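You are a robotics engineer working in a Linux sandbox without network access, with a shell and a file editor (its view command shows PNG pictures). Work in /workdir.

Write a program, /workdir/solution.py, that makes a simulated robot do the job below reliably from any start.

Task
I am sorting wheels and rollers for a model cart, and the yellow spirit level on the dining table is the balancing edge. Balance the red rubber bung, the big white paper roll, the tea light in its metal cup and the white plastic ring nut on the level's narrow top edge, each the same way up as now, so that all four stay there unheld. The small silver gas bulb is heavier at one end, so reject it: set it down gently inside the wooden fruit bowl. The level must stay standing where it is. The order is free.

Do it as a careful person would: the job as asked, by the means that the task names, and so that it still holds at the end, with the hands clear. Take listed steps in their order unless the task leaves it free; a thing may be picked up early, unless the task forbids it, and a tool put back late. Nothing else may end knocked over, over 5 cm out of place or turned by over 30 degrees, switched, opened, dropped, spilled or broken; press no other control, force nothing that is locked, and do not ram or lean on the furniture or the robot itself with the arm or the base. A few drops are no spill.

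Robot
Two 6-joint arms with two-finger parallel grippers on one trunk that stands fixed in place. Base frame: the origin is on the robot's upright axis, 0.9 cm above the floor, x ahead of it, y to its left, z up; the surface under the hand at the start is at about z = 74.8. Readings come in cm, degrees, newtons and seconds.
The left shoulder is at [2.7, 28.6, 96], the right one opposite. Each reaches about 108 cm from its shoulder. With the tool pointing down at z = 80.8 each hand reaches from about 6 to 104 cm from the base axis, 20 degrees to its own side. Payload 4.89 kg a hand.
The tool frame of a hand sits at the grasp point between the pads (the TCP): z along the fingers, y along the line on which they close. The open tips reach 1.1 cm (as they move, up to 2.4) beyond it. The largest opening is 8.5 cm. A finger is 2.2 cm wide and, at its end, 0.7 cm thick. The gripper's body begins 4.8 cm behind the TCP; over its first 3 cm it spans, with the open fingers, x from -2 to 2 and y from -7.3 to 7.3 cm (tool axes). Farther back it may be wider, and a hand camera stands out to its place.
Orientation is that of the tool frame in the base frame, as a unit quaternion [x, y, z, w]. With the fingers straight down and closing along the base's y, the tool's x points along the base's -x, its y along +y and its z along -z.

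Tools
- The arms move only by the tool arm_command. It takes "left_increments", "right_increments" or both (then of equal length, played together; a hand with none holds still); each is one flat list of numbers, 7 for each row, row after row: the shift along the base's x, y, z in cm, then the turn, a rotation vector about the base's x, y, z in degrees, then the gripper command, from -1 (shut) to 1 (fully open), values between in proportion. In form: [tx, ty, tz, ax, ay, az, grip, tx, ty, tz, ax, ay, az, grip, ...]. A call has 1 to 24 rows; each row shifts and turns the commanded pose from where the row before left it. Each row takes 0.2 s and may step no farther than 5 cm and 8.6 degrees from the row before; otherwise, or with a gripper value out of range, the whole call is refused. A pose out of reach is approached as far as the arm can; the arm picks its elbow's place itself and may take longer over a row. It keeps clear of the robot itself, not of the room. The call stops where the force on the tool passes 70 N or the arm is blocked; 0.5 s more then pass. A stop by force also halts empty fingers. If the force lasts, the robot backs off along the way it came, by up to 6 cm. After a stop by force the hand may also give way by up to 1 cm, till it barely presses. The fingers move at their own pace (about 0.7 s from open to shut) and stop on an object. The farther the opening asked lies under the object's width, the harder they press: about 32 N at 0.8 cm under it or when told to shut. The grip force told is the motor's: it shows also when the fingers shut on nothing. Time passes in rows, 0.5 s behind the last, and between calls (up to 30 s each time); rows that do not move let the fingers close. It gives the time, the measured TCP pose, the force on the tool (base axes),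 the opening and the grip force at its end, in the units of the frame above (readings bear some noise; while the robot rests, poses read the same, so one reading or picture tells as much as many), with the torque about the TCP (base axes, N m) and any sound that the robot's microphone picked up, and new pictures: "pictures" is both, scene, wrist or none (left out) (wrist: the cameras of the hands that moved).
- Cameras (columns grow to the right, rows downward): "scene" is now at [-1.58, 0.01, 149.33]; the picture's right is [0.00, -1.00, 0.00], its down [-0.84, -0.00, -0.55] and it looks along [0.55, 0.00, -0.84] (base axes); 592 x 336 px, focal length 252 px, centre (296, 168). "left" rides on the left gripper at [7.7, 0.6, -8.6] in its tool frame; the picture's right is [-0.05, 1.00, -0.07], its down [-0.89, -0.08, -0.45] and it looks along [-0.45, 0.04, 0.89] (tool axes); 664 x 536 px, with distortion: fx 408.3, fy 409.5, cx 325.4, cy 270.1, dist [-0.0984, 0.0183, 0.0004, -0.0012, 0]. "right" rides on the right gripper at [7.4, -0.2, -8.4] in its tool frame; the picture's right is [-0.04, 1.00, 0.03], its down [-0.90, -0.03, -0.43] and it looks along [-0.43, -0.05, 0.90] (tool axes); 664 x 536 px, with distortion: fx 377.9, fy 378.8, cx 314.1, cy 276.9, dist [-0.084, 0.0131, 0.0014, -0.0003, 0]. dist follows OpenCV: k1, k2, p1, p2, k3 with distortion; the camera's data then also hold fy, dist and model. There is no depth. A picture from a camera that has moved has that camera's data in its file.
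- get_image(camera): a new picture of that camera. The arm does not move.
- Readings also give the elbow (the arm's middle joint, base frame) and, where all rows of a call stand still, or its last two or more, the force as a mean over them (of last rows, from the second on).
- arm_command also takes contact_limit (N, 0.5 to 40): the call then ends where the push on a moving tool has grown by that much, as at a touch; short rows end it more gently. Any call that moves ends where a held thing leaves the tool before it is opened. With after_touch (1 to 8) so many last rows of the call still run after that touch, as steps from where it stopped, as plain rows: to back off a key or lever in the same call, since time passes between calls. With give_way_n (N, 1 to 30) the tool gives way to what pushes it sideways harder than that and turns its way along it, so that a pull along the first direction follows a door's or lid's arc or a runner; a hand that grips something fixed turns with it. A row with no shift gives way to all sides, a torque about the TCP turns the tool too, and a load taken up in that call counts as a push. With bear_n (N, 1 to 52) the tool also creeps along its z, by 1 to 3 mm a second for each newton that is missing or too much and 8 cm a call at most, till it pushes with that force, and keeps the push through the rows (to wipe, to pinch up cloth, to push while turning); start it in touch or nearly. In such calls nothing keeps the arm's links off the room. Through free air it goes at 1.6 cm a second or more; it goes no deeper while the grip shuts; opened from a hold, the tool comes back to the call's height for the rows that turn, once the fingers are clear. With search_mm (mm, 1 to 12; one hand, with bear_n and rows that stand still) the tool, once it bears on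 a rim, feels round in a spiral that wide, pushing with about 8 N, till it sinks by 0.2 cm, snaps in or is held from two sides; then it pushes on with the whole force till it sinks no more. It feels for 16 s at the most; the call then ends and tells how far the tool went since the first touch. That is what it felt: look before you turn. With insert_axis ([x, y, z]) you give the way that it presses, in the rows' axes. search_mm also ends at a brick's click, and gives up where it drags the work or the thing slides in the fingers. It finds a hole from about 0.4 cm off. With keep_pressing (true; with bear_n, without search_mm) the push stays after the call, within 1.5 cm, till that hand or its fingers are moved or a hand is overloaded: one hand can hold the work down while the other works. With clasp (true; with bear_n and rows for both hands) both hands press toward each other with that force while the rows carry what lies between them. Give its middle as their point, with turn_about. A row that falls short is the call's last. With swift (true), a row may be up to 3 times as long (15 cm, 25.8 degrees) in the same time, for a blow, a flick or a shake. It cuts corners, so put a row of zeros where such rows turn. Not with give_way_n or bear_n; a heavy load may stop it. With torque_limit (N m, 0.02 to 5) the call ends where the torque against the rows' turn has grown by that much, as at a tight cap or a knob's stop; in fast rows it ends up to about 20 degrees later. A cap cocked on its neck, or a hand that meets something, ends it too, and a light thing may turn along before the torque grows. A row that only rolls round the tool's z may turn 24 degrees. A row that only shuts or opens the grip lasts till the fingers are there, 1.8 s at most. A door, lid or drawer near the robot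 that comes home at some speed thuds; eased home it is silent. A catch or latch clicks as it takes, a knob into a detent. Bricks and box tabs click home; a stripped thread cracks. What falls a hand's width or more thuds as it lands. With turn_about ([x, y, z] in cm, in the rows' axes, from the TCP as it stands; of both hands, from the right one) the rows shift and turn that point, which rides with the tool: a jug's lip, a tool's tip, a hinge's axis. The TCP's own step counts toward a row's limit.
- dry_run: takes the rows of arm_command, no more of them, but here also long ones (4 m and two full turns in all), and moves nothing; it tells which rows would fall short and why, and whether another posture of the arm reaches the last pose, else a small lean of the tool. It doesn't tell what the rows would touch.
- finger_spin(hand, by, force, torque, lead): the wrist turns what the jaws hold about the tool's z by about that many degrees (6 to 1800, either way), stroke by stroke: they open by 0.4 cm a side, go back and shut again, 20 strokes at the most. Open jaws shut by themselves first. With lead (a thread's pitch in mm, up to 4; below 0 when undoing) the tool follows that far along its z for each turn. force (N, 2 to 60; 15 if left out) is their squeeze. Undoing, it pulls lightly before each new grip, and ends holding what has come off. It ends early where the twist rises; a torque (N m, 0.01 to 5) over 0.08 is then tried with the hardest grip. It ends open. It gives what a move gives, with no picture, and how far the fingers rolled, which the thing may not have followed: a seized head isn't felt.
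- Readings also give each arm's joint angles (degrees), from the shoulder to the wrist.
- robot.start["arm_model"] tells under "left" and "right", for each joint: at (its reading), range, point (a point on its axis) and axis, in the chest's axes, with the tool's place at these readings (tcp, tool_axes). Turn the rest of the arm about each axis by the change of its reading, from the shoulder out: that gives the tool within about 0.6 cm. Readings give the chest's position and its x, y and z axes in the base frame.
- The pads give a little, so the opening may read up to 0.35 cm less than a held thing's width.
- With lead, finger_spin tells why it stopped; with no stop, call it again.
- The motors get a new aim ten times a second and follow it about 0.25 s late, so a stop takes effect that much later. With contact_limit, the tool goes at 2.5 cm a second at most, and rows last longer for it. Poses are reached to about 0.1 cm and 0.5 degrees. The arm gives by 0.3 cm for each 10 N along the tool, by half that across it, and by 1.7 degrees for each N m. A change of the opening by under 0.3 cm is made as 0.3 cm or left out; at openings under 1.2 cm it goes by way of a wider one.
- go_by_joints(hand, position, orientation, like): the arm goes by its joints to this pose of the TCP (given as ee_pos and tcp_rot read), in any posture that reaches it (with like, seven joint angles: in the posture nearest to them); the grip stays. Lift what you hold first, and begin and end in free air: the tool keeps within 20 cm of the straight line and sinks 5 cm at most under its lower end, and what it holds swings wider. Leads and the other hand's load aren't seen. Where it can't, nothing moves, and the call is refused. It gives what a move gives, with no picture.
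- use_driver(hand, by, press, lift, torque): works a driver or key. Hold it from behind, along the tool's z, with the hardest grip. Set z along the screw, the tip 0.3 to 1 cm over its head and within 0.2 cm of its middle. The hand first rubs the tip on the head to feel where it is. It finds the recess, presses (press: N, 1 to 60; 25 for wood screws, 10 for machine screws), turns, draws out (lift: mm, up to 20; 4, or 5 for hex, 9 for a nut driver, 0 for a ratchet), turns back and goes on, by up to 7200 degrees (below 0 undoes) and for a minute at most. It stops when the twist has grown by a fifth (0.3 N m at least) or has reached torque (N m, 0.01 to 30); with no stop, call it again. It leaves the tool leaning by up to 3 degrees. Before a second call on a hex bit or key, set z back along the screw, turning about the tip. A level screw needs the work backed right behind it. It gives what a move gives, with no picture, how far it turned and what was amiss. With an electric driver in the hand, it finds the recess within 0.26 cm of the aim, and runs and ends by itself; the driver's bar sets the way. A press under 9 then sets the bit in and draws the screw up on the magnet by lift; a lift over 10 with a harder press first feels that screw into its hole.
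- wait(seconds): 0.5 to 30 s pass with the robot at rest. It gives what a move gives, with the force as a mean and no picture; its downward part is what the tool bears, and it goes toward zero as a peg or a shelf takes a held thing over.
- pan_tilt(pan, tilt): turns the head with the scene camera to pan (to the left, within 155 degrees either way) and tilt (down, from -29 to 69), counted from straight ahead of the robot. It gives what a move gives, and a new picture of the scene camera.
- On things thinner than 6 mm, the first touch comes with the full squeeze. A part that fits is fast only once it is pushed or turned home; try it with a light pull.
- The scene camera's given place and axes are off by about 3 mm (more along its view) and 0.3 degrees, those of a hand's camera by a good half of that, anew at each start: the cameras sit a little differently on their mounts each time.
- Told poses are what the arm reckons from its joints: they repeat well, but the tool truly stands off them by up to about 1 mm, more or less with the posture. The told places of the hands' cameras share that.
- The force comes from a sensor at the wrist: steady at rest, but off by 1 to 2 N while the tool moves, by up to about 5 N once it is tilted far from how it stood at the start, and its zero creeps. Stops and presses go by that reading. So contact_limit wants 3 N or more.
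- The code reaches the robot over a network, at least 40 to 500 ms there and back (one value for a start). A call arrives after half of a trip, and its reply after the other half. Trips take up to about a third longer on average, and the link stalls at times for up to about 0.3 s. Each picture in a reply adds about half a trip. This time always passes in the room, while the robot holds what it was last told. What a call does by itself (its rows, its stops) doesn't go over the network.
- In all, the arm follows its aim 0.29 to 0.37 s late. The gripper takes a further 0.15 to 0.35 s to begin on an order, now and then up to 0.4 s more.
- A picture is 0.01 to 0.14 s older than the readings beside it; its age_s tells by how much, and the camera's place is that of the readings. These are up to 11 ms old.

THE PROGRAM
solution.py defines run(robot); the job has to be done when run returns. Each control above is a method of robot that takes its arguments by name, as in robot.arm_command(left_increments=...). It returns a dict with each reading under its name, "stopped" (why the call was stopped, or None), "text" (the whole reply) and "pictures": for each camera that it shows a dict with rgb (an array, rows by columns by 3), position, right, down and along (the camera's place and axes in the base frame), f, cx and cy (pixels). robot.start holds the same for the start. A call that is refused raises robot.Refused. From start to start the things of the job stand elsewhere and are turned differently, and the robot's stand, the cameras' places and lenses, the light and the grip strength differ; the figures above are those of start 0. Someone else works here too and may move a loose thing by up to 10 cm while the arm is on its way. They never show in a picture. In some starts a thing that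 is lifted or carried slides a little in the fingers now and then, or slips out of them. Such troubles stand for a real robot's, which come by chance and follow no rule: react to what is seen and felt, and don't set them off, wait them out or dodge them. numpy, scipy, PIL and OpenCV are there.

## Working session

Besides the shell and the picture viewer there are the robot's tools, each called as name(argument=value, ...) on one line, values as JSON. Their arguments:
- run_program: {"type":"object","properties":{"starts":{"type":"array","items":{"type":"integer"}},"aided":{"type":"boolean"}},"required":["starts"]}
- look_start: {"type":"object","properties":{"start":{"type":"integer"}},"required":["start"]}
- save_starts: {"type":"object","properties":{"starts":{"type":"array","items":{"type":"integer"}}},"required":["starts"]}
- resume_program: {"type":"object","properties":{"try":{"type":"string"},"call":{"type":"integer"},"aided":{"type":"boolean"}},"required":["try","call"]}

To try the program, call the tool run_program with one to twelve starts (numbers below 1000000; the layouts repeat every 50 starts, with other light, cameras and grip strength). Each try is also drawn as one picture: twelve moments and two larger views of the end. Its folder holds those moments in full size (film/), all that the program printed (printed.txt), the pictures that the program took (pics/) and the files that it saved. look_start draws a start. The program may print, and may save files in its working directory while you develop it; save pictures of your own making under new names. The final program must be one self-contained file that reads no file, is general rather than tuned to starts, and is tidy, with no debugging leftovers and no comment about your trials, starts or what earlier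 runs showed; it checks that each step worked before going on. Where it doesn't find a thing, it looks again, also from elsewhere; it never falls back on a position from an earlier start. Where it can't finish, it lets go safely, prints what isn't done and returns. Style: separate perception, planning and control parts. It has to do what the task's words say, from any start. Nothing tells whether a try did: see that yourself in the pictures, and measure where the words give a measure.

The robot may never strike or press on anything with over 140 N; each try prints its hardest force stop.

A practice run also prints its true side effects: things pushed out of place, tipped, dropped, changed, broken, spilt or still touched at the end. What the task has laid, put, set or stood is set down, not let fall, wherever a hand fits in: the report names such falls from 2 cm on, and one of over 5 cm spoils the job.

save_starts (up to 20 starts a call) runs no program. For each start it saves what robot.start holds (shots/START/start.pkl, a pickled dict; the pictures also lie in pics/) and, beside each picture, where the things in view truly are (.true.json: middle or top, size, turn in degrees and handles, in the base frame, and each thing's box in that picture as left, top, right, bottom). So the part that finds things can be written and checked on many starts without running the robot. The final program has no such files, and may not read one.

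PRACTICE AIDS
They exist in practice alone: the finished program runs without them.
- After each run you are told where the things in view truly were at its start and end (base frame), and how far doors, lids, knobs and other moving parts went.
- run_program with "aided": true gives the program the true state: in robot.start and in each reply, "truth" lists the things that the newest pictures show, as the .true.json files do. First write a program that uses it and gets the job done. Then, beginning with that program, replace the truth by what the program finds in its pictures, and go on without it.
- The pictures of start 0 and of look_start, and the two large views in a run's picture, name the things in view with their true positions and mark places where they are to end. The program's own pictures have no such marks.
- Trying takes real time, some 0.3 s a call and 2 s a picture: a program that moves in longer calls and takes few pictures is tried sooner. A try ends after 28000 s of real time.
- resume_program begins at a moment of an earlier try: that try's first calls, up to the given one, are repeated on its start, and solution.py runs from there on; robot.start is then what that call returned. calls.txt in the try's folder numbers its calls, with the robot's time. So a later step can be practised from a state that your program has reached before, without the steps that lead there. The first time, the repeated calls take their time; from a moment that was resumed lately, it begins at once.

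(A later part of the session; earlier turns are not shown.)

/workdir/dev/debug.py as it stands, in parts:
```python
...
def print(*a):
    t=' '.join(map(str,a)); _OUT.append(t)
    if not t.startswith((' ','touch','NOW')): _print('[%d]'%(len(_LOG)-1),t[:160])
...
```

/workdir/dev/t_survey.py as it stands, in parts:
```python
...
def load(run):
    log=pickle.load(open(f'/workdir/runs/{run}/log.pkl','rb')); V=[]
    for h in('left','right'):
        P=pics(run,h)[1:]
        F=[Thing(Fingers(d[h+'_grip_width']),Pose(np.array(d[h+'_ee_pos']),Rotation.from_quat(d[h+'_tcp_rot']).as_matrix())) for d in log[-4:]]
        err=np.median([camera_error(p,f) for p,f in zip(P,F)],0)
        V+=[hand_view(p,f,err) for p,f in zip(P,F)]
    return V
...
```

```bash
sed -n 960,1541p /workdir/solution.py
```

```text
    """Some of the points, as far from each other as they can be."""
    chosen, distances = [], np.linalg.norm(points - points.mean(axis=0), axis=1)
    for _ in range(count):
        chosen.append(points[distances.argmax()])
        distances = np.minimum(distances, np.linalg.norm(points - chosen[-1], axis=1))
    return np.array(chosen)


def risk(clearance, least=LEAST_CLEARANCE):
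    return np.where(clearance < least, np.inf, np.maximum(WANTED_CLEARANCE - clearance, 0) ** 2)


def waypoints(pose, lowest):
    """Poses above, around and below a pose by way of which the hand may leave it."""
    headroom = max(TOP_HEIGHT - pose.position[2], 0)
    above = [raised(pose, rise, slant) for rise, slant in product((3, 6, 10, 16, 25), (0, 1))
             if rise < headroom]
    top = Pose(pose.position + headroom * Z, tool_rotation(heading(pose.rotation[:, 1]) - 90))
    rings = [*product([pose, raised(pose, min(6, headroom)), top], (6, 20))]
    if pose.position[2] > lowest + 2:
        rings += product([raised(pose, lowest - pose.position[2])], (8, 20, 26))
    return above + [top] + [centre.shifted(turn(Z, angle) @ top.rotation[:, 1] * radius)
                            for (centre, radius), angle in product(rings, range(0, 360, 45))]


def plan_path(space, start, goal, stride):
    """A short path that keeps clear, and keeps a load low so that it can't fall far.

    A leg between two waypoints is checked only once the best path would use it.
    """
    ends = space.clearance([start, goal])
    least, allowance = min(LEAST_CLEARANCE, ends.min() - 0.3), risk(ends.min(), -np.inf) / 2
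    lowest = min(start.position[2], goal.position[2]) if space.loaded else np.inf
    nodes = waypoints(start, lowest) + waypoints(goal, lowest)
    nodes = [start, goal, *compress(nodes, space.clearance(nodes) >= least)]
    positions = np.array([node.position for node in nodes])
    heights = np.maximum(positions[:, 2] - lowest, 0)
    yaws = space.arm.postures(nodes).yaw
    lengths = np.maximum(np.linalg.norm(positions - positions[:, None], axis=2),
                         abs(yaws - yaws[:, None]) * stride / TURN_STRIDE)
    costs = 3 + lengths * (1 + np.sqrt(np.maximum(heights, heights[:, None])))
    legs = {}
    while len(legs) < 1500:
        total, before = dijkstra(costs, indices=0, return_predecessors=True)
        if total[1] == np.inf:
            break
        route = [(before[1], 1)]
        while route[0][0]:
            route.insert(0, (before[route[0][0]], route[0][0]))
        if all(leg in legs for leg in route):
            return [pose for leg in route for pose in legs[leg]]
        for i, j in set(route) - set(legs):
            legs[i, j] = space.arm.between(nodes[i], nodes[j], stride)
            risks = risk(space.clearance(space.arm.between(nodes[i], nodes[j], 1.5)), least)
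            costs[i, j] += 1.5 * np.maximum(risks - allowance, 0).sum()
    raise Trouble("there is no free way for the arm")


def viewing_pose(arm, eye, target):
    """A pose in which the hand's camera looks at a target from as near the eye as it can reach."""
    camera, sight = np.array([7.7, 0, -8.6]), np.array([-0.3, 0, 0.95])
    poses = []
    for spot in eye - np.outer(range(0, 40, 2), X):
        tilt, _ = Rotation.align_vectors(unit(target - spot), tool_rotation(0) @ sight)
        rotation = tilt.as_matrix() @ tool_rotation(0)
        poses.append(Pose(spot - rotation @ camera, rotation))
    return poses[np.minimum(arm.postures(poses).slack, WANTED_CLEARANCE).argmax()]


def opening_around(load, room=TAKING_ROOM):
    return min(load.width(Y) + 2 * room, FULL_OPENING)


def grasp_pose(thing, rotation):
    """The tool's pose with the thing deep between the pads and the tips clear of its base."""
    middle = thing.pose.to_world(thing.shape.balance * Z)
    lowest_tips = thing.foot[2] + 0.3 + 0.9 * abs(rotation[2, 0])
    depth = min((lowest_tips - middle[2]) / rotation[2, 2], 1.25)
    fingers = Fingers(thing.width(rotation[:, 1]))
    return Pose(middle + (depth - fingers.tip) * rotation[:, 2], rotation)


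def grasp_families(thing, stance):
    """Sets of grasps that hold the thing in the same way; a change of stance needs a far lean."""
    leans = sorted(steps(30 if stance == thing.stance else 60, 10), key=abs)
    if thing.lying:
        yaw_sets = heading(thing.axis) + np.arange(0, 360, 180 if stance else 90)[:, None]
    else:
        yaw_sets = [range(0, 360, 10)]
    return [[grasp_pose(thing, tool_rotation(yaw, lean)) for yaw in yaws]
            for lean, yaws in product(leans, yaw_sets)]


def by_its_ends(load):
    return abs(load.axis[1]) > 0.7


@dataclass(frozen=True, eq=False)
class Place:
    """A point of the level, the bowl or the table to set a thing on in some stance."""
    base: object
    point: np.ndarray
    yaw: float                  # of the hand
    stance: int
    approach: float             # height from which the thing comes straight down
    penalty: float = 0.0

    def tool_pose(self, scene, load):
        frame = scene.things[self.base].pose if self.base else Pose(np.zeros(3), np.eye(3))
        upright = np.degrees(np.arctan2(load.axis[0], -load.axis[2]))
        leans = [wrapped(upright + way * load.shape.tilt(self.stance)) for way in (-1, 1)]
        lean = 0 if by_its_ends(load) else min(leans, key=abs)
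        tool = Pose(np.zeros(3), tool_rotation(heading(frame.rotation[:, 0]) + self.yaw, lean))
        return tool.shifted(frame.to_world(self.point) - load.carried_by(tool).foot)


def final_places(thing):
    """Where a thing may end. It comes in high enough even if it slides down in the fingers.

    Wheels are held across the level, so that the fingers centre them on its edge.
    """
    approach = min(thing.height + 0.3, 4.0)
    if thing.shape is BULB:
        approach += BOWL.rims[0][0] - BOWL.floor + 0.4
        return [Place(BOWL, turn(Z, angle) @ X * radius + BOWL.floor * Z, yaw, 0, approach)
                for radius, angle, yaw in product((2.2, 4.0), range(0, 360, 30), range(0, 360, 20))]
    hidden = max(thing.shape.radius - 2, 0)     # seen from beyond its end, behind a wide load
    seats = {-18.1: hidden, -12.2: 1.5, -6.3: 0, 6.3: 0, 12.2: 1.5, 18.1: 0}
    return [Place(LEVEL, turn(Z, yaw) @ (x, 0, LEVEL.height), yaw, thing.stance, approach, penalty)
            for x, penalty in seats.items() for yaw in (0, 180)]


def table_places(scene, thing, stance):
    """Places near a thing, with room all round, to leave it on for a while."""
    others = [other.surface() for shape, other in scene.things.items() if shape is not thing.shape]
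    spots = np.array(list(product(range(36, 70, 4), range(-40, 41, 4), [scene.table.height])))
    spots = spots[flat_distance(spots, thing.position) > 6]
    gaps, _ = cKDTree(np.vstack(others + scene.clutter)).query(spots)
    room = np.minimum(gaps, scene.table.inset(spots))
    penalties = np.maximum(12 - room, 0) + flat_distance(spots, thing.position) / 12
    return [Place(None, spots[i], yaw, stance, 2.5, penalties[i])
            for i in np.argsort(penalties)[:12] if room[i] > 5 for yaw in range(0, 360, 30)]


def place_costs(scene, arm, load, places, starts):
    """What it costs to bring the load from each start to each place."""
    ignore = [LEVEL] if places[0].base is LEVEL else []
    space = Space(scene, arm, opening_around(load, LEAVING_ROOM), load, ignore)
    poses = [place.tool_pose(scene, load) for place in places]
    costs = lean_cost(poses[0]) + np.array([place.penalty for place in places])
    if costs[0] < np.inf:
        costs += space.descent_risk(poses, max(places[0].approach, 4), 1)
    if places[0].base is None:      # the hand needs room at a lying thing's top to stand it up
        bowl = scene.things[BOWL].position
        costs += [2 + 2 * load.carried_by(pose).axis @ unit(bowl - pose.position) for pose in poses]
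    twist = arm.postures(poses).yaw - arm.postures(starts).yaw[:, None]
    way = flat_distance([[start.position] for start in starts], [pose.position for pose in poses])
    return costs + abs(twist) / 300 + way / 50


def lean_cost(pose):
    steepness = -pose.rotation[2, 2]
    return 8 * (1 - steepness) if steepness > 0.45 else np.inf


def grasp_costs(scene, arm, thing, grasps, blocked):
    """What speaks against each grasp: little room, a flat view, a poor hold, a blocked way."""
    load = thing.relative_to(grasps[0])
    space = Space(scene, arm, opening_around(load), ignore=[thing.shape])
    costs = space.descent_risk(grasps, LOOK_HEIGHT)
    for rotation in blocked:
        costs += [5 * (grasp.rotation[:, 1] @ rotation[:, 1]) ** 4 for grasp in grasps]
    flat_view = min(grasps[0].rotation[2, 0], 0) ** 2
    return costs + lean_cost(grasps[0]) + 10 * flat_view + 8 * by_its_ends(load)


@dataclass(frozen=True, eq=False)
class Transfer:
    arm: Arm
    rotation: np.ndarray        # of the tool at the grasp
    place: Place


def best_transfer(scene, thing, places, blocked):
    """The arm, grasp and place that leave the most room, or None."""
    best, least = None, np.inf
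    for grasps, arm in product(grasp_families(thing, places[0].stance), ARMS):
        costs = grasp_costs(scene, arm, thing, grasps, blocked)
        if costs.min() + 0.5 < least:
            load = thing.relative_to(grasps[0])
            costs = costs[:, None] + place_costs(scene, arm, load, places, grasps)
            i, j = np.unravel_index(costs.argmin(), costs.shape)
            if costs[i, j] < least:
                best, least = Transfer(arm, grasps[i].rotation, places[j]), costs[i, j]
    return best


def plan_transfer(scene, thing, way_up, blocked):
    """A thing's next move, or None.

    One that has tipped is first turned back on the table, a quarter turn at a time; one that is
    hemmed in is first brought into the open.
    """
    onward = (final_places(thing) if thing.stance == way_up
              else table_places(scene, thing, way_up if thing.lying else 0))
    plans = (best_transfer(scene, thing, places, blocked)
             for places in (onward, table_places(scene, thing, thing.stance)) if places)
    return next(filter(None, plans), None)


def plan_parking(scene, arm, tool, load):
    """A place on the table for a held thing, near where it was taken from."""
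    places = table_places(scene, scene.things[load.shape], load.carried_by(tool).stance)
    costs = place_costs(scene, arm, load, places, [tool])[0] if places else [np.inf]
    if min(costs) == np.inf:
        raise Trouble("there is no room to put it back")
    return places[np.argmin(costs)]


# ======================================================================================
# Control
# ======================================================================================

TOUCH, BUMP = 4.0, 7.0          # newtons at which a feeling and a guarded move end
FREE_STRIDE, LOADED_STRIDE, CAREFUL_STRIDE = 3.5, 2.0, 0.4
SURVEY_SPOTS = {RIGHT: ((45, -8), (66, -8), (66, -38), (45, -38)),
                LEFT: ((45, 45), (66, 45), (66, 15), (45, 15))}
SURVEY_VARIANTS = (((0, 0), 15), ((4, -10), 2), ((-8, 8), 18))      # shift of the spots, and lean
MOST_ROUNDS, MOST_ATTEMPTS = 24, 9


class Hand:
    """Moves one arm and tells what it senses."""

    def __init__(self, robot, arm):
        self.robot, self.arm, self.readings = robot, arm, robot.start
        self.opening = FULL_OPENING
        self.load = None        # the held thing, in the tool's frame
        self.camera_errors = []

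    def reading(self, name):
        return self.readings[f"{self.arm.name}_{name}"]

    @property
    def pose(self):
        return Pose(np.array(self.reading("ee_pos"), float),
                    Rotation.from_quat(self.reading("tcp_rot")).as_matrix())

    @property
    def width(self):
        return float(np.clip(self.reading("grip_width"), 0, FULL_OPENING))

    @property
    def squeeze(self):
        return self.reading("gripper_force")

    @property
    def fingers(self):
        return Thing(Fingers(self.width), self.pose)

    def follow(self, path, **options):
        """Goes through some poses, a row each; returns why it stopped early, if it did."""
        grip = 2 * self.opening / FULL_OPENING - 1
        for first in range(0, len(path), 24):
            poses = [self.pose, *path[first:first + 24]]
            rows = [np.r_[(*a.way_to(b), grip)] for a, b in pairwise(poses)]
            increments = {f"{self.arm.name}_increments": np.ravel(rows).tolist()}
            try:
                self.readings = self.robot.arm_command(**increments, **options)
            except self.robot.Refused as refusal:
                raise Trouble(f"a move was refused ({refusal})") from refusal
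            if self.readings["stopped"]:
                return self.readings["stopped"].split(";")[0]
        return None

    def move(self, path, **options):
        """Follows a path that has to be free."""
        stopped = self.follow(path, **options)
        shift, rotation = self.pose.way_to(path[-1])
        if stopped or np.linalg.norm(shift) > 1.0 or np.linalg.norm(rotation) > 5:
            raise Trouble(stopped or f"the {self.arm.name} arm fell short")

    def line_to(self, goal, stride=FREE_STRIDE):
        return self.arm.between(self.pose, goal, stride)

    def go(self, goal, stride=FREE_STRIDE, **options):
        self.move(self.line_to(goal, stride), **options)

    def set_opening(self, opening):
        self.opening = min(opening, FULL_OPENING)
        self.follow([self.pose] * 4)

    def grip(self, load):
        """Shuts in short steps, as a long one ends in a hard squeeze, till the hold is firm."""
        first, step = (0.25, 0.045) if load.shape.fragile else (0.38, 0.32)
        width, firm = load.width(Y), load.shape.squeeze
        self.set_opening(min(self.opening, width + 1.0))
        for opening in width + np.arange(first, -1.3, -step):
            if step < 0.3:      # the fingers make no shorter move than that, so they back off first
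                self.set_opening(opening + 0.38)
            self.set_opening(opening)
            if self.squeeze > firm / 3 and self.mean_squeeze() > firm:
                break
        if abs(self.width - width) > 0.75:
            raise Trouble("the fingers didn't close on it")
        self.load = load

    def mean_squeeze(self):
        squeezes = [self.squeeze]
        while len(squeezes) < 6 and np.mean(squeezes) < 2:      # a light one is blurred by noise
            self.follow([self.pose])
            squeezes.append(self.squeeze)
        return np.mean(squeezes)

    def release(self):
        self.set_opening(self.width + 2 * LEAVING_ROOM)
        self.load = None

    def look(self, calibrate=False):
        self.follow([self.pose], pictures="wrist")
        picture = self.readings["pictures"][self.arm.name]
        if calibrate:
            self.camera_errors.append(camera_error(picture, self.fingers))
        return hand_view(picture, self.fingers, np.median(self.camera_errors, axis=0))


class Job:
    """Surveys the table, brings each thing to its place, and surveys again after any trouble."""

    def __init__(self, robot):
        self.hands = {arm: Hand(robot, arm) for arm in ARMS}
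        self.scene = None
        self.ways_up = {BULB: 0}        # the stance in which each thing was first taken
        self.close_looks = {}           # each thing as it was last seen from close by
        self.set_gently = set()
        self.astray = set()             # things that gave trouble or were missed may have tipped
        self.fallen = set()             # from high enough to turn over
        self.attempts = dict.fromkeys(SMALL_THINGS, 0)
        self.blocked = {shape: [] for shape in SMALL_THINGS}
        self.poor_surveys = 0

    def work(self):
        for _ in range(MOST_ROUNDS):
            try:
                self.survey()
                if self.poor_surveys in range(1, len(SURVEY_VARIANTS)):
                    continue
                if not self.transfer_all():
                    break
            except Trouble as trouble:
                print(f"Looking again: {trouble}")
                self.recover()
        with suppress(Trouble):
            for hand in self.hands.values():
                self.rest(hand)
        self.report()

    def unfinished(self):
        """The things that weren't both set down gently and last seen in their places."""
        def in_place(thing):
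            return (self.scene.base_under(thing) is (BOWL if thing.shape is BULB else LEVEL)
                    and thing.stance == self.ways_up[thing.shape])

        return [shape for shape in SMALL_THINGS if not (
            shape in self.set_gently and shape in self.scene.things
            and in_place(self.scene.things[shape]))]

    def report(self):
        for shape in self.unfinished():
            goal = "set down in the bowl" if shape is BULB else "balanced on the level"
            print(f"Not done: the {shape.name} has not been {goal}.")
        if not self.unfinished():
            print("Done: the four wheels stand on the level and the bulb lies in the bowl.")
        for shape in self.fallen:
            if shape.stances == (1,):
                print(f"The {shape.name} fell on the way and may have turned over unseen.")

    def stances(self, shape):
        return {*shape.stances, 0} if shape in self.astray else shape.stances

    def bodies_set_down(self):
        return [thing.surface() for thing in map(self.close_looks.get, self.set_gently) if thing]

    # ---------------------------------------------------------------- getting about

    def travel(self, hand, goal):
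        space = Space(self.scene, hand.arm, max(hand.width, hand.opening), hand.load)
        hand.move(plan_path(space, hand.pose, goal, LOADED_STRIDE if hand.load else FREE_STRIDE))

    def rest(self, hand):
        headroom = TOP_HEIGHT - hand.pose.position[2]
        if headroom > 1 and self.scene:
            self.travel(hand, hand.arm.rest)
        elif np.linalg.norm(hand.pose.position - hand.arm.rest.position) > 1.5:
            hand.go(raised(hand.pose, max(headroom, 0)))
            hand.go(hand.arm.rest)

    def survey(self):
        """Finds everything anew from above; after a poor survey, from other spots."""
        for hand in self.hands.values():
            self.rest(hand)
            hand.opening = FULL_OPENING
        shift, lean = SURVEY_VARIANTS[self.poor_surveys % len(SURVEY_VARIANTS)]
        self.poor_surveys += 1
        views = []
        for arm, spots in SURVEY_SPOTS.items():
            hand = self.hands[arm]
            for spot in np.add(spots, shift):
                hand.follow(hand.line_to(Pose(np.r_[spot, TOP_HEIGHT], tool_rotation(0, lean))))
                views.append(hand.look(calibrate=True))
            hand.go(arm.rest)
        table = find_table(views)
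        level = find_level([view.without(self.bodies_set_down()) for view in views], table)
        bowl = find_bowl(views, table)
        if not (level and bowl):
            raise Trouble(f"the {BOWL.name if level else LEVEL.name} doesn't show")
        bowl_views = self.look_into(bowl)
        self.scene = Scene(table, {LEVEL: level, BOWL: bowl, HOOK: find_hook(bowl_views, bowl)}, [])
        stances = {shape: self.stances(shape) for shape in SMALL_THINGS}
        found, self.scene.clutter[:] = find_small_things(views + bowl_views, self.scene, stances)
        for shape, thing in found.items():
            close = self.close_looks.get(shape)
            unmoved = close and np.linalg.norm(close.position - thing.position) < 1.2
            self.scene.things[shape] = close if unmoved else thing
        self.astray |= set(SMALL_THINGS) - set(found)
        if len(found) == len(SMALL_THINGS):
            self.poor_surveys = 0

    def look_into(self, bowl):
        hand, views = self.hands[LEFT if bowl.position[1] > 0 else RIGHT], []
        for aside in (-7, 7):
            eye = np.r_[bowl.position[:2] + (-6, aside), TOP_HEIGHT + 12]
            hand.follow(hand.line_to(viewing_pose(hand.arm, eye, bowl.position + 22 * Z)))
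            views.append(hand.look())
        return views

    # ---------------------------------------------------------------- handling things

    def transfer_all(self):
        """Moves what can be moved toward its place; tells whether there was anything."""
        moved = False
        for shape in sorted(self.unfinished(), key=lambda shape: self.attempts[shape] // 2):
            thing = self.scene.things.get(shape)
            if not thing or self.attempts[shape] >= MOST_ATTEMPTS:
                continue
            way_up = self.ways_up.get(shape, thing.stance)
            plan = plan_transfer(self.scene, thing, way_up, self.blocked[shape])
            if plan:
                self.transfer(shape, plan)
                moved = True
        return moved

    def transfer(self, shape, plan):
        hand = self.hands[plan.arm]
        self.attempts[shape] += 1
        try:
            self.rest(self.hands[plan.arm.other])
            self.reach_around(hand, shape, plan.rotation)
            self.take(hand, shape)
            self.set_down(hand, plan.place)
        except Trouble as trouble:
            self.astray.add(shape)
            raise Trouble(f"{shape.name}: {trouble}") from trouble

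    def find_again(self, hand, shape):
        """Makes a resting thing's place exact from close by."""
        thing = self.scene.things[shape]
        seen = track(hand.look(), self.scene.table, thing, self.stances(shape))
        self.close_looks[shape] = seen
        if not seen or seen.stance != thing.stance:
            raise Trouble("it doesn't rest where and as it did")
        self.scene.things[shape] = seen
        return seen

    def reach_around(self, hand, shape, rotation):
        """Brings open fingers around a thing, looking on the way whether it is still there."""
        thing = self.scene.things[shape]
        grasp = grasp_pose(thing, rotation)
        hand.opening = opening_around(thing.relative_to(grasp))
        self.travel(hand, raised(grasp, LOOK_HEIGHT))
        for rise, limit in ((thing.height + 1, BUMP), (0, TOUCH)):
            seen = self.find_again(hand, shape)
            twist = wrapped(heading(seen.axis) - heading(thing.axis), 180) if seen.lying else 0
            if abs(twist) > 20:
                raise Trouble("it has been turned")
            goal = raised(grasp_pose(seen, turn(Z, twist) @ rotation), rise)
            touched = hand.follow(hand.line_to(goal, CAREFUL_STRIDE), contact_limit=limit)
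            if np.linalg.norm(goal.position - hand.pose.position) > 0.4:
                self.blocked[shape].append(rotation)
                raise Trouble("something is in the fingers' way")
            if touched:
                hand.go(raised(hand.pose, 0.2))

    def take(self, hand, shape):
        thing = self.scene.things[shape]
        self.ways_up.setdefault(shape, thing.stance)
        self.set_gently.discard(shape)
        hand.grip(thing.relative_to(hand.pose))
        hand.go(raised(hand.pose, CARRY_HEIGHT), CAREFUL_STRIDE)
        self.check_load(hand)

    def check_load(self, hand):
        """Makes sure that the thing is still held, and notes how far it has slid."""
        view = hand.look()
        seen = track_load(view, hand.fingers, hand.load)
        if not (seen if hand.load.shape.fragile else hand.squeeze > 2):
            if hand.load.carried_by(hand.pose).foot[2] > self.scene.table.height + 2 * CARRY_HEIGHT:
                self.fallen.add(hand.load.shape)
            hand.load = None
            raise Trouble("it has slipped out of the fingers")
        hand.load = seen or hand.load
        return view

    def find_base_again(self, hand, view, base):
        view = view.without([hand.load.carried_by(hand.pose).surface(), *self.bodies_set_down()])
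        seen = (track_level if base is LEVEL else track_bowl)(view, self.scene.things[base])
        if not seen:
            raise Trouble(f"the {base.name} is not where it was")
        self.scene.things[base] = seen

    def line_up(self, hand, place):
        """Hovers right over a place, as the hand's camera sees it; returns the pose below."""
        self.travel(hand, raised(place.tool_pose(self.scene, hand.load), place.approach, 1))
        for _ in range(4):
            view = self.check_load(hand)
            if place.base:
                self.find_base_again(hand, view, place.base)
            goal = place.tool_pose(self.scene, hand.load)
            above = raised(goal, place.approach, 1)
            if flat_distance(above.position, hand.pose.position) < 0.5:
                return goal
            hand.go(above, CAREFUL_STRIDE, contact_limit=BUMP)
        raise Trouble("the hand can't be lined up with its place")

    def lower(self, hand, place, goal):
        """Lowers the load till its base bears it; a fragile one then slides up in the grip."""
        fragile = hand.load.shape.fragile
        near, below = raised(goal, 0.7, 1), raised(goal, -0.6 if fragile else -1.4, 1)
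        path = hand.line_to(near, CAREFUL_STRIDE) + hand.arm.between(near, below, 0.1)
        touched = hand.follow(path, contact_limit=TOUCH)
        if hand.pose.position[2] > near.position[2] or hand.squeeze < 0.5:
            self.check_load(hand)
        if hand.pose.position[2] > place.tool_pose(self.scene, hand.load).position[2] + 0.9:
            raise Trouble("something is in the way to its place")
        if not (touched or fragile):
            raise Trouble("nothing bears it at its place")

    def set_down(self, hand, place):
        shape = hand.load.shape
        self.lower(hand, place, self.line_up(hand, place))
        thing = hand.load.carried_by(place.tool_pose(self.scene, hand.load))
        self.scene.things[shape] = thing
        hand.release()
        if place.base:
            self.set_gently.add(shape)
        hand.go(raised(hand.pose, max(place.approach, thing.height + 2), 1), 2 * CAREFUL_STRIDE)
        self.find_again(hand, shape)

    def recover(self):
        """Puts back what is still held, and lifts the fingers clear of what lies between them."""
        for hand in self.hands.values():
            if hand.load:
                with suppress(Trouble):
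                    self.check_load(hand)
                    self.set_down(hand, plan_parking(self.scene, hand.arm, hand.pose, hand.load))
            if self.scene and hand.pose.position[2] < TOP_HEIGHT - 10:
                with suppress(Trouble):
                    self.back_off(hand)

    def back_off(self, hand):
        if hand.load:
            drop = hand.load.carried_by(hand.pose).foot[2] - self.scene.table.height + 0.3
            hand.follow(hand.line_to(raised(hand.pose, -drop), CAREFUL_STRIDE), contact_limit=TOUCH)
        hand.release()
        space = Space(self.scene, hand.arm, hand.opening)
        goals = [raised(hand.pose, 5, slant) for slant in (0, 1)]
        goal = goals[space.clearance(goals).argmax()]
        hand.follow(hand.line_to(goal, CAREFUL_STRIDE), contact_limit=BUMP)


def run(robot):
    Job(robot).work()
```

run_program(starts=[38,39,40,41,42,43,44,45,46,47,48,49], aided=false)

```text
start 38: the program ran to its end; ended at 401 s after 166 calls; force stops 0; side effects: none; picture: runs/020_start38/film.png
truly, at the start (base frame, cm): rubber bung middle [40.7, -2.2, 77.4], turned 124.0 degrees; spirit level middle [61.6, -20.1, 78.6], turned 94.0 degrees; new tag roll middle [52.5, -3.9, 78.3], turned -24.0 degrees; tea light middle [37.4, -22.0, 76.8], turned 88.0 degrees; tap back nut middle [46.3, -58.4, 76.6], turned -87.0 degrees; gas bulb middle [39.6, 11.7, 76.9], turned -87.0 degrees; fruit bowl top [61.3, 33.7, 77.2], turned 87.0 degrees; fruit bowl middle [61.3, 33.7, 94.4], turned 87.0 degrees; comb middle [90.5, -3.5, 76.3], turned -39.0 degrees; lip balm middle [85.3, -52.9, 77.5], turned -74.0 degrees
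truly, at the end (base frame, cm): rubber bung middle [62.2, -26.8, 82.6], turned 125.0 degrees; spirit level middle [61.6, -20.1, 78.6], turned 94.0 degrees; new tag roll middle [60.2, -2.5, 83.5], turned 50.0 degrees; tea light middle [61.1, -14.3, 82.0], turned 91.0 degrees; tap back nut middle [63.1, -38.5, 81.8], turned -85.0 degrees; gas bulb middle [57.5, 33.4, 78.1], turned -90.0 degrees; fruit bowl top [61.3, 33.7, 77.2], turned 87.0 degrees
Done: the four wheels stand on the level and the bulb lies in the bowl.

start 39: the program ran to its end; ended at 362 s after 160 calls; force stops 0; side effects: none; picture: runs/020_start39/film.png
truly, at the start (base frame, cm): rubber bung middle [62.6, 20.2, 78.1], turned -43.0 degrees; spirit level middle [70.8, -9.4, 79.3], turned -92.0 degrees; new tag roll middle [35.5, -7.0, 78.9], turned -134.0 degrees; tea light middle [65.7, -12.7, 77.4], turned -129.0 degrees; tap back nut middle [38.8, -45.8, 77.3], turned -64.0 degrees; gas bulb middle [42.3, 10.9, 77.6], turned -29.0 degrees; fruit bowl top [55.3, 47.2, 77.9], turned -20.0 degrees; fruit bowl middle [55.3, 47.2, 95.0], turned -20.0 degrees
truly, at the end (base frame, cm): rubber bung middle [71.3, 8.8, 83.3], turned -44.0 degrees; spirit level middle [70.8, -9.4, 79.3], turned -92.0 degrees; new tag roll middle [70.6, -15.8, 84.1], turned -136.0 degrees; tea light middle [71.0, -3.0, 82.6], turned -41.0 degrees; tap back nut middle [70.2, -27.3, 82.5], turned -66.0 degrees; gas bulb middle [53.6, 43.7, 78.8], turned -50.0 degrees; fruit bowl top [55.3, 47.2, 77.9], turned -20.0 degrees
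Done: the four wheels stand on the level and the bulb lies in the bowl.

start 40: the program ran to its end; ended at 514 s after 230 calls; force stops 0; side effects: none; picture: runs/020_start40/film.png
truly, at the start (base frame, cm): rubber bung middle [51.7, 27.4, 76.9], turned -32.0 degrees; spirit level middle [74.9, -9.7, 78.1], turned -92.0 degrees; new tag roll middle [61.0, 8.5, 77.8], turned 29.0 degrees; tea light middle [64.7, -25.7, 76.3], turned 98.0 degrees; tap back nut middle [81.1, -38.3, 76.1], turned -76.0 degrees; gas bulb middle [41.0, 26.4, 76.4], turned -88.0 degrees; fruit bowl top [75.6, 42.7, 76.7], turned -67.0 degrees; fruit bowl middle [75.6, 42.7, 93.9], turned -67.0 degrees; lip balm middle [94.4, -36.2, 77.0], turned -94.0 degrees; comb middle [86.5, 10.9, 75.8], turned -70.0 degrees
truly, at the end (base frame, cm): rubber bung middle [75.6, 8.1, 82.1], turned -35.0 degrees; spirit level middle [74.9, -9.7, 78.1], turned -92.0 degrees; new tag roll middle [75.2, -3.6, 83.0], turned 26.0 degrees; tea light middle [74.8, -16.1, 81.5], turned 66.0 degrees; tap back nut middle [74.4, -27.9, 81.3], turned -81.0 degrees; gas bulb middle [71.8, 42.8, 77.6], turned 70.0 degrees; fruit bowl top [75.6, 42.7, 76.7], turned -67.0 degrees
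Looking again: gas bulb: stopped in row 10 (left hand): the held thing left the tool
Looking again: ring nut: it doesn't rest where and as it did
Done: the four wheels stand on the level and the bulb lies in the bowl.

start 41: the program ran to its end; ended at 367 s after 165 calls; force stops 0; side effects: none; picture: runs/020_start41/film.png
truly, at the start (base frame, cm): rubber bung middle [51.9, -2.6, 77.2], turned -59.0 degrees; spirit level middle [76.2, -15.3, 78.4], turned -96.0 degrees; new tag roll middle [45.4, -15.8, 78.1], turned -91.0 degrees; tea light middle [68.5, -2.0, 76.6], turned -128.0 degrees; tap back nut middle [51.0, -31.4, 76.4], turned -44.0 degrees; gas bulb middle [60.2, 2.9, 76.7], turned -176.0 degrees; fruit bowl top [64.7, 39.7, 77.0], turned -21.0 degrees; fruit bowl middle [64.7, 39.7, 94.2], turned -21.0 degrees
truly, at the end (base frame, cm): rubber bung middle [76.9, -9.6, 82.4], turned -55.0 degrees; spirit level middle [76.2, -15.3, 78.4], turned -96.0 degrees; new tag roll middle [75.6, -21.6, 83.3], turned -87.0 degrees; tea light middle [78.1, 2.8, 81.8], turned -174.0 degrees; tap back nut middle [74.5, -33.5, 81.6], turned -39.0 degrees; gas bulb middle [63.8, 37.7, 77.9], turned 150.0 degrees; fruit bowl top [64.7, 39.7, 77.0], turned -21.0 degrees
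Done: the four wheels stand on the level and the bulb lies in the bowl.

start 42: the program ran to its end; ended at 678 s after 273 calls; force stops 0; side effects: none; picture: runs/020_start42/film.png
truly, at the start (base frame, cm): rubber bung middle [51.2, -16.9, 77.4], turned 63.0 degrees; spirit level middle [74.3, -21.4, 78.6], turned -94.0 degrees; new tag roll middle [57.3, 0.7, 78.3], turned 143.0 degrees; tea light middle [62.6, -31.0, 76.8], turned -151.0 degrees; tap back nut middle [74.3, -51.8, 76.6], turned -144.0 degrees; gas bulb middle [39.4, 1.9, 76.9], turned 9.0 degrees; fruit bowl top [63.4, 23.0, 77.2], turned 101.0 degrees; fruit bowl middle [63.4, 23.0, 94.4], turned 101.0 degrees; lip balm middle [91.3, -50.4, 77.5], turned -139.0 degrees
truly, at the end (base frame, cm): rubber bung middle [74.7, -15.2, 82.6], turned 59.0 degrees; spirit level middle [74.3, -21.4, 78.6], turned -94.0 degrees; new tag roll middle [75.6, -3.3, 83.5], turned 138.0 degrees; tea light middle [73.8, -27.6, 82.0], turned 175.0 degrees; tap back nut middle [72.9, -39.2, 81.8], turned -153.0 degrees; gas bulb middle [59.9, 21.2, 78.1], turned 130.0 degrees; fruit bowl top [63.4, 23.0, 77.2], turned 101.0 degrees
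Looking again: gas bulb: stopped in row 5 (left hand): the held thing left the tool
Looking again: ring nut: it doesn't rest where and as it did
Looking again: ring nut: stopped in row 17 (right hand): the held thing left the tool
Done: the four wheels stand on the level and the bulb lies in the bowl.
The ring nut fell on the way and may have turned over unseen.

start 43: the program ran to its end; ended at 348 s after 162 calls; force stops 0; side effects: none; picture: runs/020_start43/film.png
truly, at the start (base frame, cm): rubber bung middle [49.2, 12.7, 77.5], turned 138.0 degrees; spirit level middle [70.6, -15.3, 78.7], turned -92.0 degrees; new tag roll middle [62.1, -15.4, 78.3], turned 123.0 degrees; tea light middle [53.8, -34.2, 76.8], turned -172.0 degrees; tap back nut middle [42.7, -14.6, 76.7], turned 148.0 degrees; gas bulb middle [45.0, 30.4, 77.0], turned 168.0 degrees; fruit bowl top [68.9, 38.0, 77.3], turned -68.0 degrees; fruit bowl middle [68.9, 38.0, 94.4], turned -68.0 degrees; comb middle [91.3, 6.2, 76.4], turned -35.0 degrees; lip balm middle [95.5, -38.0, 77.6], turned -98.0 degrees
truly, at the end (base frame, cm): rubber bung middle [71.3, 2.6, 82.7], turned 136.0 degrees; spirit level middle [70.6, -15.3, 78.7], turned -92.0 degrees; new tag roll middle [70.9, -8.8, 83.5], turned 60.0 degrees; tea light middle [69.9, -33.4, 82.0], turned -173.0 degrees; tap back nut middle [70.4, -21.6, 81.9], turned 148.0 degrees; gas bulb middle [65.5, 38.2, 78.1], turned -110.0 degrees; fruit bowl top [68.9, 38.0, 77.3], turned -68.0 degrees
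Done: the four wheels stand on the level and the bulb lies in the bowl.

start 44: the program ran to its end; ended at 418 s after 194 calls; force stops 0; side effects: none; picture: runs/020_start44/film.png
truly, at the start (base frame, cm): rubber bung middle [42.6, 19.7, 76.3], turned 156.0 degrees; spirit level middle [70.1, -10.9, 77.5], turned -90.0 degrees; new tag roll middle [51.9, -2.9, 77.1], turned -71.0 degrees; tea light middle [47.3, -19.3, 75.6], turned -53.0 degrees; tap back nut middle [77.7, -38.5, 75.5], turned -89.0 degrees; gas bulb middle [63.3, 17.3, 75.8], turned 40.0 degrees; fruit bowl top [66.5, 42.2, 76.1], turned -63.0 degrees; fruit bowl middle [66.5, 42.2, 93.2], turned -63.0 degrees; comb middle [80.3, 12.2, 75.2], turned -32.0 degrees; lip balm middle [92.3, -39.2, 76.4], turned -86.0 degrees
truly, at the end (base frame, cm): rubber bung middle [70.0, 7.5, 81.5], turned 156.0 degrees; spirit level middle [70.1, -10.9, 77.5], turned -90.0 degrees; new tag roll middle [70.2, -4.8, 82.3], turned -70.0 degrees; tea light middle [70.1, -17.3, 80.8], turned -52.0 degrees; tap back nut middle [70.3, -29.0, 80.7], turned -90.0 degrees; gas bulb middle [63.1, 42.3, 76.9], turned -109.0 degrees; fruit bowl top [66.6, 42.3, 76.1], turned -63.0 degrees
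Done: the four wheels stand on the level and the bulb lies in the bowl.

start 45: the program ran to its end; ended at 395 s after 176 calls; force stops 0; side effects: none; picture: runs/020_start45/film.png
truly, at the start (base frame, cm): rubber bung middle [45.0, -8.1, 77.1], turned -157.0 degrees; spirit level middle [63.0, -26.5, 78.3], turned -100.0 degrees; new tag roll middle [63.3, 9.0, 78.0], turned -15.0 degrees; tea light middle [46.6, -37.8, 76.5], turned 96.0 degrees; tap back nut middle [56.9, -17.3, 76.3], turned 128.0 degrees; gas bulb middle [53.9, 6.7, 76.6], turned -95.0 degrees; fruit bowl top [58.2, 36.5, 76.9], turned 22.0 degrees; fruit bowl middle [58.2, 36.5, 94.1], turned 22.0 degrees; comb middle [80.1, 4.4, 76.0], turned 32.0 degrees
truly, at the end (base frame, cm): rubber bung middle [66.2, -8.1, 82.3], turned -157.0 degrees; spirit level middle [63.0, -26.5, 78.3], turned -100.0 degrees; new tag roll middle [62.0, -32.3, 83.2], turned -14.0 degrees; tea light middle [60.0, -44.2, 81.7], turned 96.0 degrees; tap back nut middle [64.2, -20.1, 81.5], turned 59.0 degrees; gas bulb middle [58.0, 32.7, 77.8], turned -10.0 degrees; fruit bowl top [58.2, 36.5, 76.9], turned 22.0 degrees
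Done: the four wheels stand on the level and the bulb lies in the bowl.

start 46: the program ran to its end; ended at 353 s after 157 calls; force stops 0; side effects: none; picture: runs/020_start46/film.png
truly, at the start (base frame, cm): rubber bung middle [50.4, -15.6, 76.2], turned 178.0 degrees; spirit level middle [65.2, -9.0, 77.4], turned 93.0 degrees; new tag roll middle [40.3, -18.8, 77.0], turned 5.0 degrees; tea light middle [35.6, -7.3, 75.5], turned 67.0 degrees; tap back nut middle [57.0, -7.5, 75.4], turned 111.0 degrees; gas bulb middle [58.4, 17.2, 75.7], turned -132.0 degrees; fruit bowl top [60.6, 39.7, 76.0], turned 83.0 degrees; fruit bowl middle [60.6, 39.7, 93.1], turned 83.0 degrees; comb middle [81.9, 4.1, 75.1], turned -59.0 degrees
truly, at the end (base frame, cm): rubber bung middle [66.1, -26.6, 81.4], turned -159.0 degrees; spirit level middle [65.2, -9.0, 77.4], turned 93.0 degrees; new tag roll middle [64.1, 9.1, 82.2], turned 9.0 degrees; tea light middle [65.6, -15.4, 80.7], turned 71.0 degrees; tap back nut middle [64.9, -2.5, 80.6], turned 173.0 degrees; gas bulb middle [56.9, 40.0, 76.9], turned -90.0 degrees; fruit bowl top [60.6, 39.7, 76.0], turned 83.0 degrees
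Done: the four wheels stand on the level and the bulb lies in the bowl.

start 47: the program ran to its end; ended at 452 s after 201 calls; force stops 0; side effects: none; picture: runs/020_start47/film.png
truly, at the start (base frame, cm): rubber bung middle [44.9, -1.8, 78.0], turned -13.0 degrees; spirit level middle [67.7, -17.6, 79.2], turned 88.0 degrees; new tag roll middle [60.4, -23.5, 78.8], turned 61.0 degrees; tea light middle [46.8, -38.2, 77.3], turned 96.0 degrees; tap back nut middle [56.9, -46.4, 77.2], turned 111.0 degrees; gas bulb middle [57.1, 14.6, 77.5], turned -147.0 degrees; fruit bowl top [59.4, 41.8, 77.8], turned 12.0 degrees; comb middle [81.0, 9.6, 76.9], turned -72.0 degrees; fruit bowl middle [59.4, 41.8, 94.9], turned 12.0 degrees
truly, at the end (base frame, cm): rubber bung middle [68.2, 0.3, 83.2], turned -16.0 degrees; spirit level middle [67.7, -17.6, 79.2], turned 88.0 degrees; new tag roll middle [67.5, -24.0, 84.0], turned -11.0 degrees; tea light middle [67.9, -11.5, 82.5], turned 94.0 degrees; tap back nut middle [67.3, -35.7, 82.4], turned 109.0 degrees; gas bulb middle [57.6, 45.5, 78.6], turned 50.0 degrees; fruit bowl top [59.4, 41.8, 77.8], turned 12.0 degrees
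Looking again: ring nut: it doesn't rest where and as it did
Done: the four wheels stand on the level and the bulb lies in the bowl.

start 48: the program ran to its end; ended at 389 s after 152 calls; force stops 0; side effects: none; picture: runs/020_start48/film.png
truly, at the start (base frame, cm): rubber bung middle [60.3, 2.3, 76.2], turned -10.0 degrees; spirit level middle [72.4, -11.5, 77.4], turned -91.0 degrees; new tag roll middle [63.4, -8.7, 77.0], turned 9.0 degrees; tea light middle [40.0, -25.9, 75.5], turned 132.0 degrees; tap back nut middle [67.1, -41.4, 75.4], turned -55.0 degrees; gas bulb middle [52.4, 9.7, 75.7], turned -161.0 degrees; fruit bowl top [73.5, 37.7, 76.0], turned -41.0 degrees; fruit bowl middle [73.5, 37.7, 93.1], turned -41.0 degrees; lip balm middle [91.0, -40.1, 76.3], turned -143.0 degrees; comb middle [87.0, 11.5, 75.1], turned -26.0 degrees
truly, at the end (base frame, cm): rubber bung middle [72.8, 6.3, 81.4], turned -12.0 degrees; spirit level middle [72.4, -11.5, 77.4], turned -91.0 degrees; new tag roll middle [72.5, -5.0, 82.2], turned -42.0 degrees; tea light middle [72.2, -17.6, 80.7], turned 131.0 degrees; tap back nut middle [72.0, -29.6, 80.6], turned -57.0 degrees; gas bulb middle [70.0, 36.1, 76.9], turned 110.0 degrees; fruit bowl top [73.5, 37.7, 76.0], turned -41.0 degrees
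Done: the four wheels stand on the level and the bulb lies in the bowl.

start 49: the program ran to its end; ended at 395 s after 169 calls; force stops 0; side effects: none; picture: runs/020_start49/film.png
truly, at the start (base frame, cm): rubber bung middle [64.0, 17.4, 76.9], turned 84.0 degrees; spirit level middle [71.5, -13.9, 78.1], turned -90.0 degrees; new tag roll middle [56.3, -22.9, 77.7], turned -31.0 degrees; tea light middle [65.3, -33.9, 76.2], turned 48.0 degrees; tap back nut middle [39.8, -38.9, 76.1], turned -24.0 degrees; gas bulb middle [43.3, 9.5, 76.4], turned -122.0 degrees; fruit bowl top [56.6, 41.6, 76.7], turned 21.0 degrees; lip balm middle [91.1, -40.6, 77.0], turned -40.0 degrees; fruit bowl middle [56.6, 41.6, 93.8], turned 21.0 degrees; comb middle [79.0, 10.1, 75.8], turned -59.0 degrees; memory stick middle [100.7, -34.5, 76.0], turned -4.0 degrees
truly, at the end (base frame, cm): rubber bung middle [71.4, 4.3, 82.1], turned 86.0 degrees; spirit level middle [71.5, -13.9, 78.1], turned -90.0 degrees; new tag roll middle [71.4, -7.2, 82.9], turned -30.0 degrees; tea light middle [71.6, -20.1, 81.4], turned 129.0 degrees; tap back nut middle [71.6, -31.9, 81.3], turned -29.0 degrees; gas bulb middle [56.8, 37.5, 77.6], turned 170.0 degrees; fruit bowl top [56.6, 41.6, 76.7], turned 21.0 degrees
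Done: the four wheels stand on the level and the bulb lies in the bowl.
```

View /workdir/runs/020_start42/film.png

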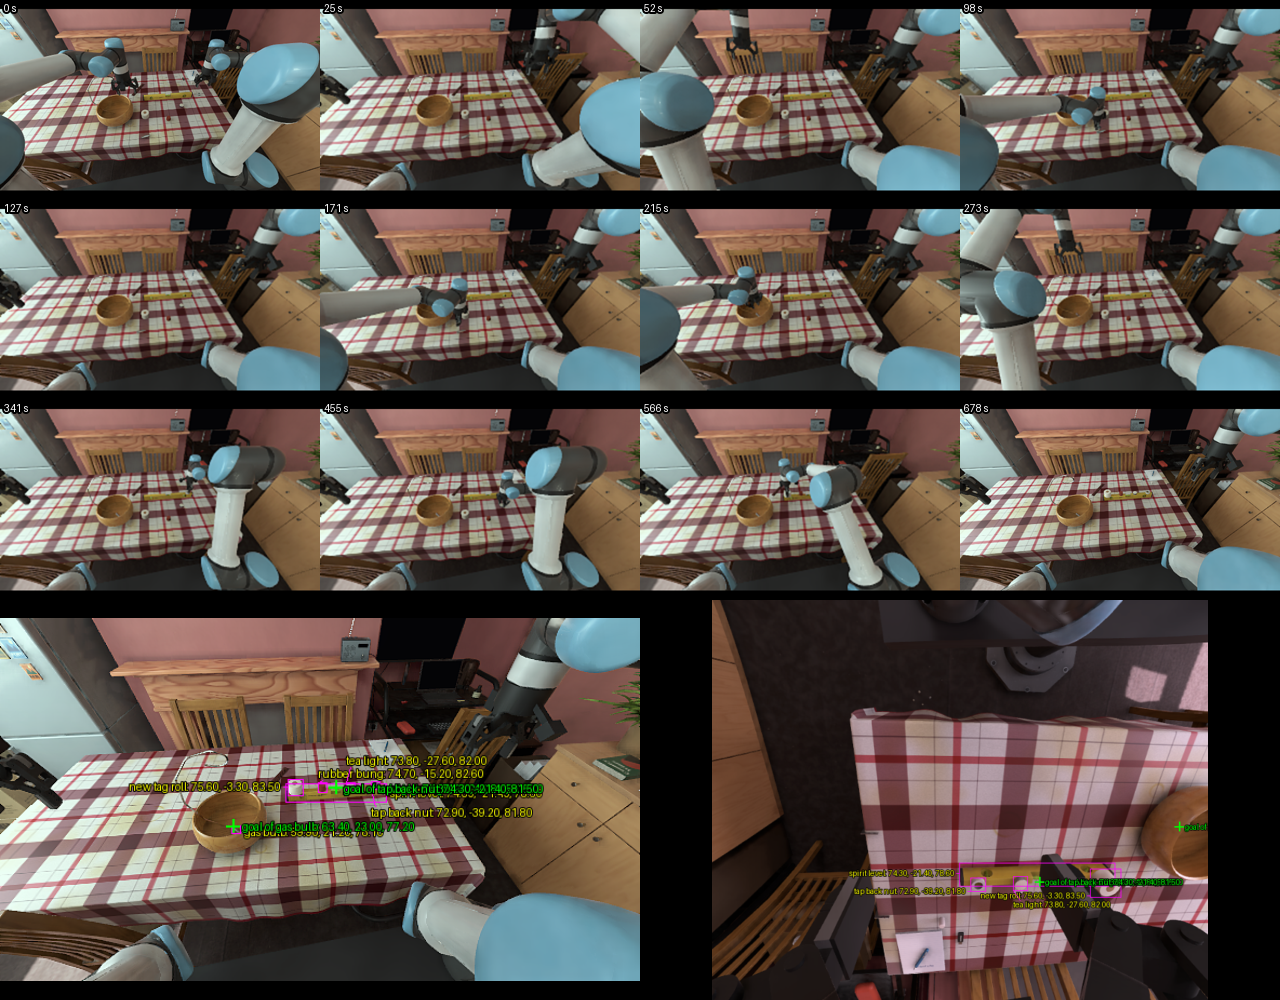

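```bash
cd /workdir/runs/020_start42; ls; ls film; ls pics | tr '\n' ' '; echo; cat printed.txt; grep -n -i "left the tool\|thud\|sound" calls.txt | cut -c1-400
```

```text
calls.txt
film
film.png
pics
printed.txt
solution.py
00_0s.png
01_25s.png
02_52s.png
03_98s.png
04_127s.png
05_171s.png
06_215s.png
07_273s.png
08_341s.png
09_455s.png
10_566s.png
11_678s.png
000_left.json 000_left.png 000_right.json 000_right.png 000_scene.json 000_scene.png 008_right.json 008_right.png 010_right.json 010_right.png 013_right.json 013_right.png 016_right.json 016_right.png 020_left.json 020_left.png 022_left.json 022_left.png 025_left.json 025_left.png 028_left.json 028_left.png 032_left.json 032_left.png 034_left.json 034_left.png 037_left.json 037_left.png 040_left.json 040_left.png 049_left.json 049_left.png 052_left.json 052_left.png 059_right.json 059_right.png 061_right.json 061_right.png 064_right.json 064_right.png 066_right.json 066_right.png 070_left.json 070_left.png 072_left.json 072_left.png 075_left.json 075_left.png 077_left.json 077_left.png 081_left.json 081_left.png 084_left.json 084_left.png 087_left.json 087_left.png 089_left.json 089_left.png 098_left.json 098_left.png 100_left.json 100_left.png 106_left.json 106_left.png 110_right.json 110_right.png 113_right.json 113_right.png 119_right.json 119_right.png 121_right.json 121_right.png 123_right.json 123_right.png 125_right.json 125_right.png 129_left.json 129_left.png 131_left.json 131_left.png 134_left.json 134_left.png 136_left.json 136_left.png 139_left.json 139_left.png 142_left.json 142_left.png 147_right.json 147_right.png 149_right.json 149_right.png 158_right.json 158_right.png 160_right.json 160_right.png 166_right.json 166_right.png 168_right.json 168_right.png 171_right.json 171_right.png 173_right.json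 173_right.png 176_left.json 176_left.png 178_left.json 178_left.png 181_left.json 181_left.png 183_left.json 183_left.png 186_left.json 186_left.png 188_left.json 188_left.png 193_right.json 193_right.png 195_right.json 195_right.png 225_right.json 225_right.png 227_right.json 227_right.png 232_right.json 232_right.png 234_right.json 234_right.png 236_right.json 236_right.png 246_right.json 246_right.png 248_right.json 248_right.png 252_right.json 252_right.png 255_right.json 255_right.png 257_right.json 257_right.png 264_right.json 264_right.png 266_right.json 266_right.png 271_right.json 271_right.png 273_right.json 273_right.png 275_right.json 275_right.png 285_right.json 285_right.png 287_right.json 287_right.png 291_right.json 291_right.png 294_right.json 294_right.png 296_right.json 296_right.png 299_right.json 299_right.png 301_right.json 301_right.png 304_left.json 304_left.png 306_left.json 306_left.png 308_left.json 308_left.png 310_left.json 310_left.png 313_left.json 313_left.png 315_left.json 315_left.png 
Looking again: gas bulb: stopped in row 5 (left hand): the held thing left the tool
Looking again: ring nut: it doesn't rest where and as it did
Looking again: ring nut: stopped in row 17 (right hand): the held thing left the tool
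Done: the four wheels stand on the level and the bulb lies in the bowl.
The ring nut fell on the way and may have turned over unseen.
```

```bash
cd /workdir/runs/020_start42; sed -n '120,140p' calls.txt | cut -c1-300; python3 - <<'E'
import json
from PIL import Image
names=['149_right','158_right','160_right','193_right','195_right','232_right']
W,H=664,536
im=Image.new('RGB',(W*3,H*2))
for i,n in enumerate(names):
    im.paste(Image.open(f'pics/{n}.png'),((i%3)*W,(i//3)*H))
    print(n,[round(x,2) for x in json.load(open(f'pics/{n}.json'))['position']])
im.save('/tmp/a.png')
E
```

```text
120 323.4 s arm_command
121 325.4 s arm_command
122 327.2 s arm_command
123 329.0 s arm_command
124 331.2 s arm_command
125 333.0 s arm_command
126 334.2 s arm_command
127 339.8 s arm_command
128 340.9 s arm_command
129 343.3 s arm_command
130 346.9 s arm_command
131 350.7 s arm_command
132 354.1 s arm_command
133 355.3 s arm_command
134 357.9 s arm_command
135 359.1 s arm_command
136 362.1 s arm_command
137 363.3 s arm_command
138 365.7 s arm_command
139 366.9 s arm_command
140 369.0 s arm_command
149_right [76.07, -51.3, 89.42]
158_right [76.12, -51.31, 88.3]
160_right [73.32, -31.21, 93.93]
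193_right [66.26, -37.6, 98.07]
195_right [66.45, -38.06, 89.47]
232_right [73.14, -35.66, 95.49]
```

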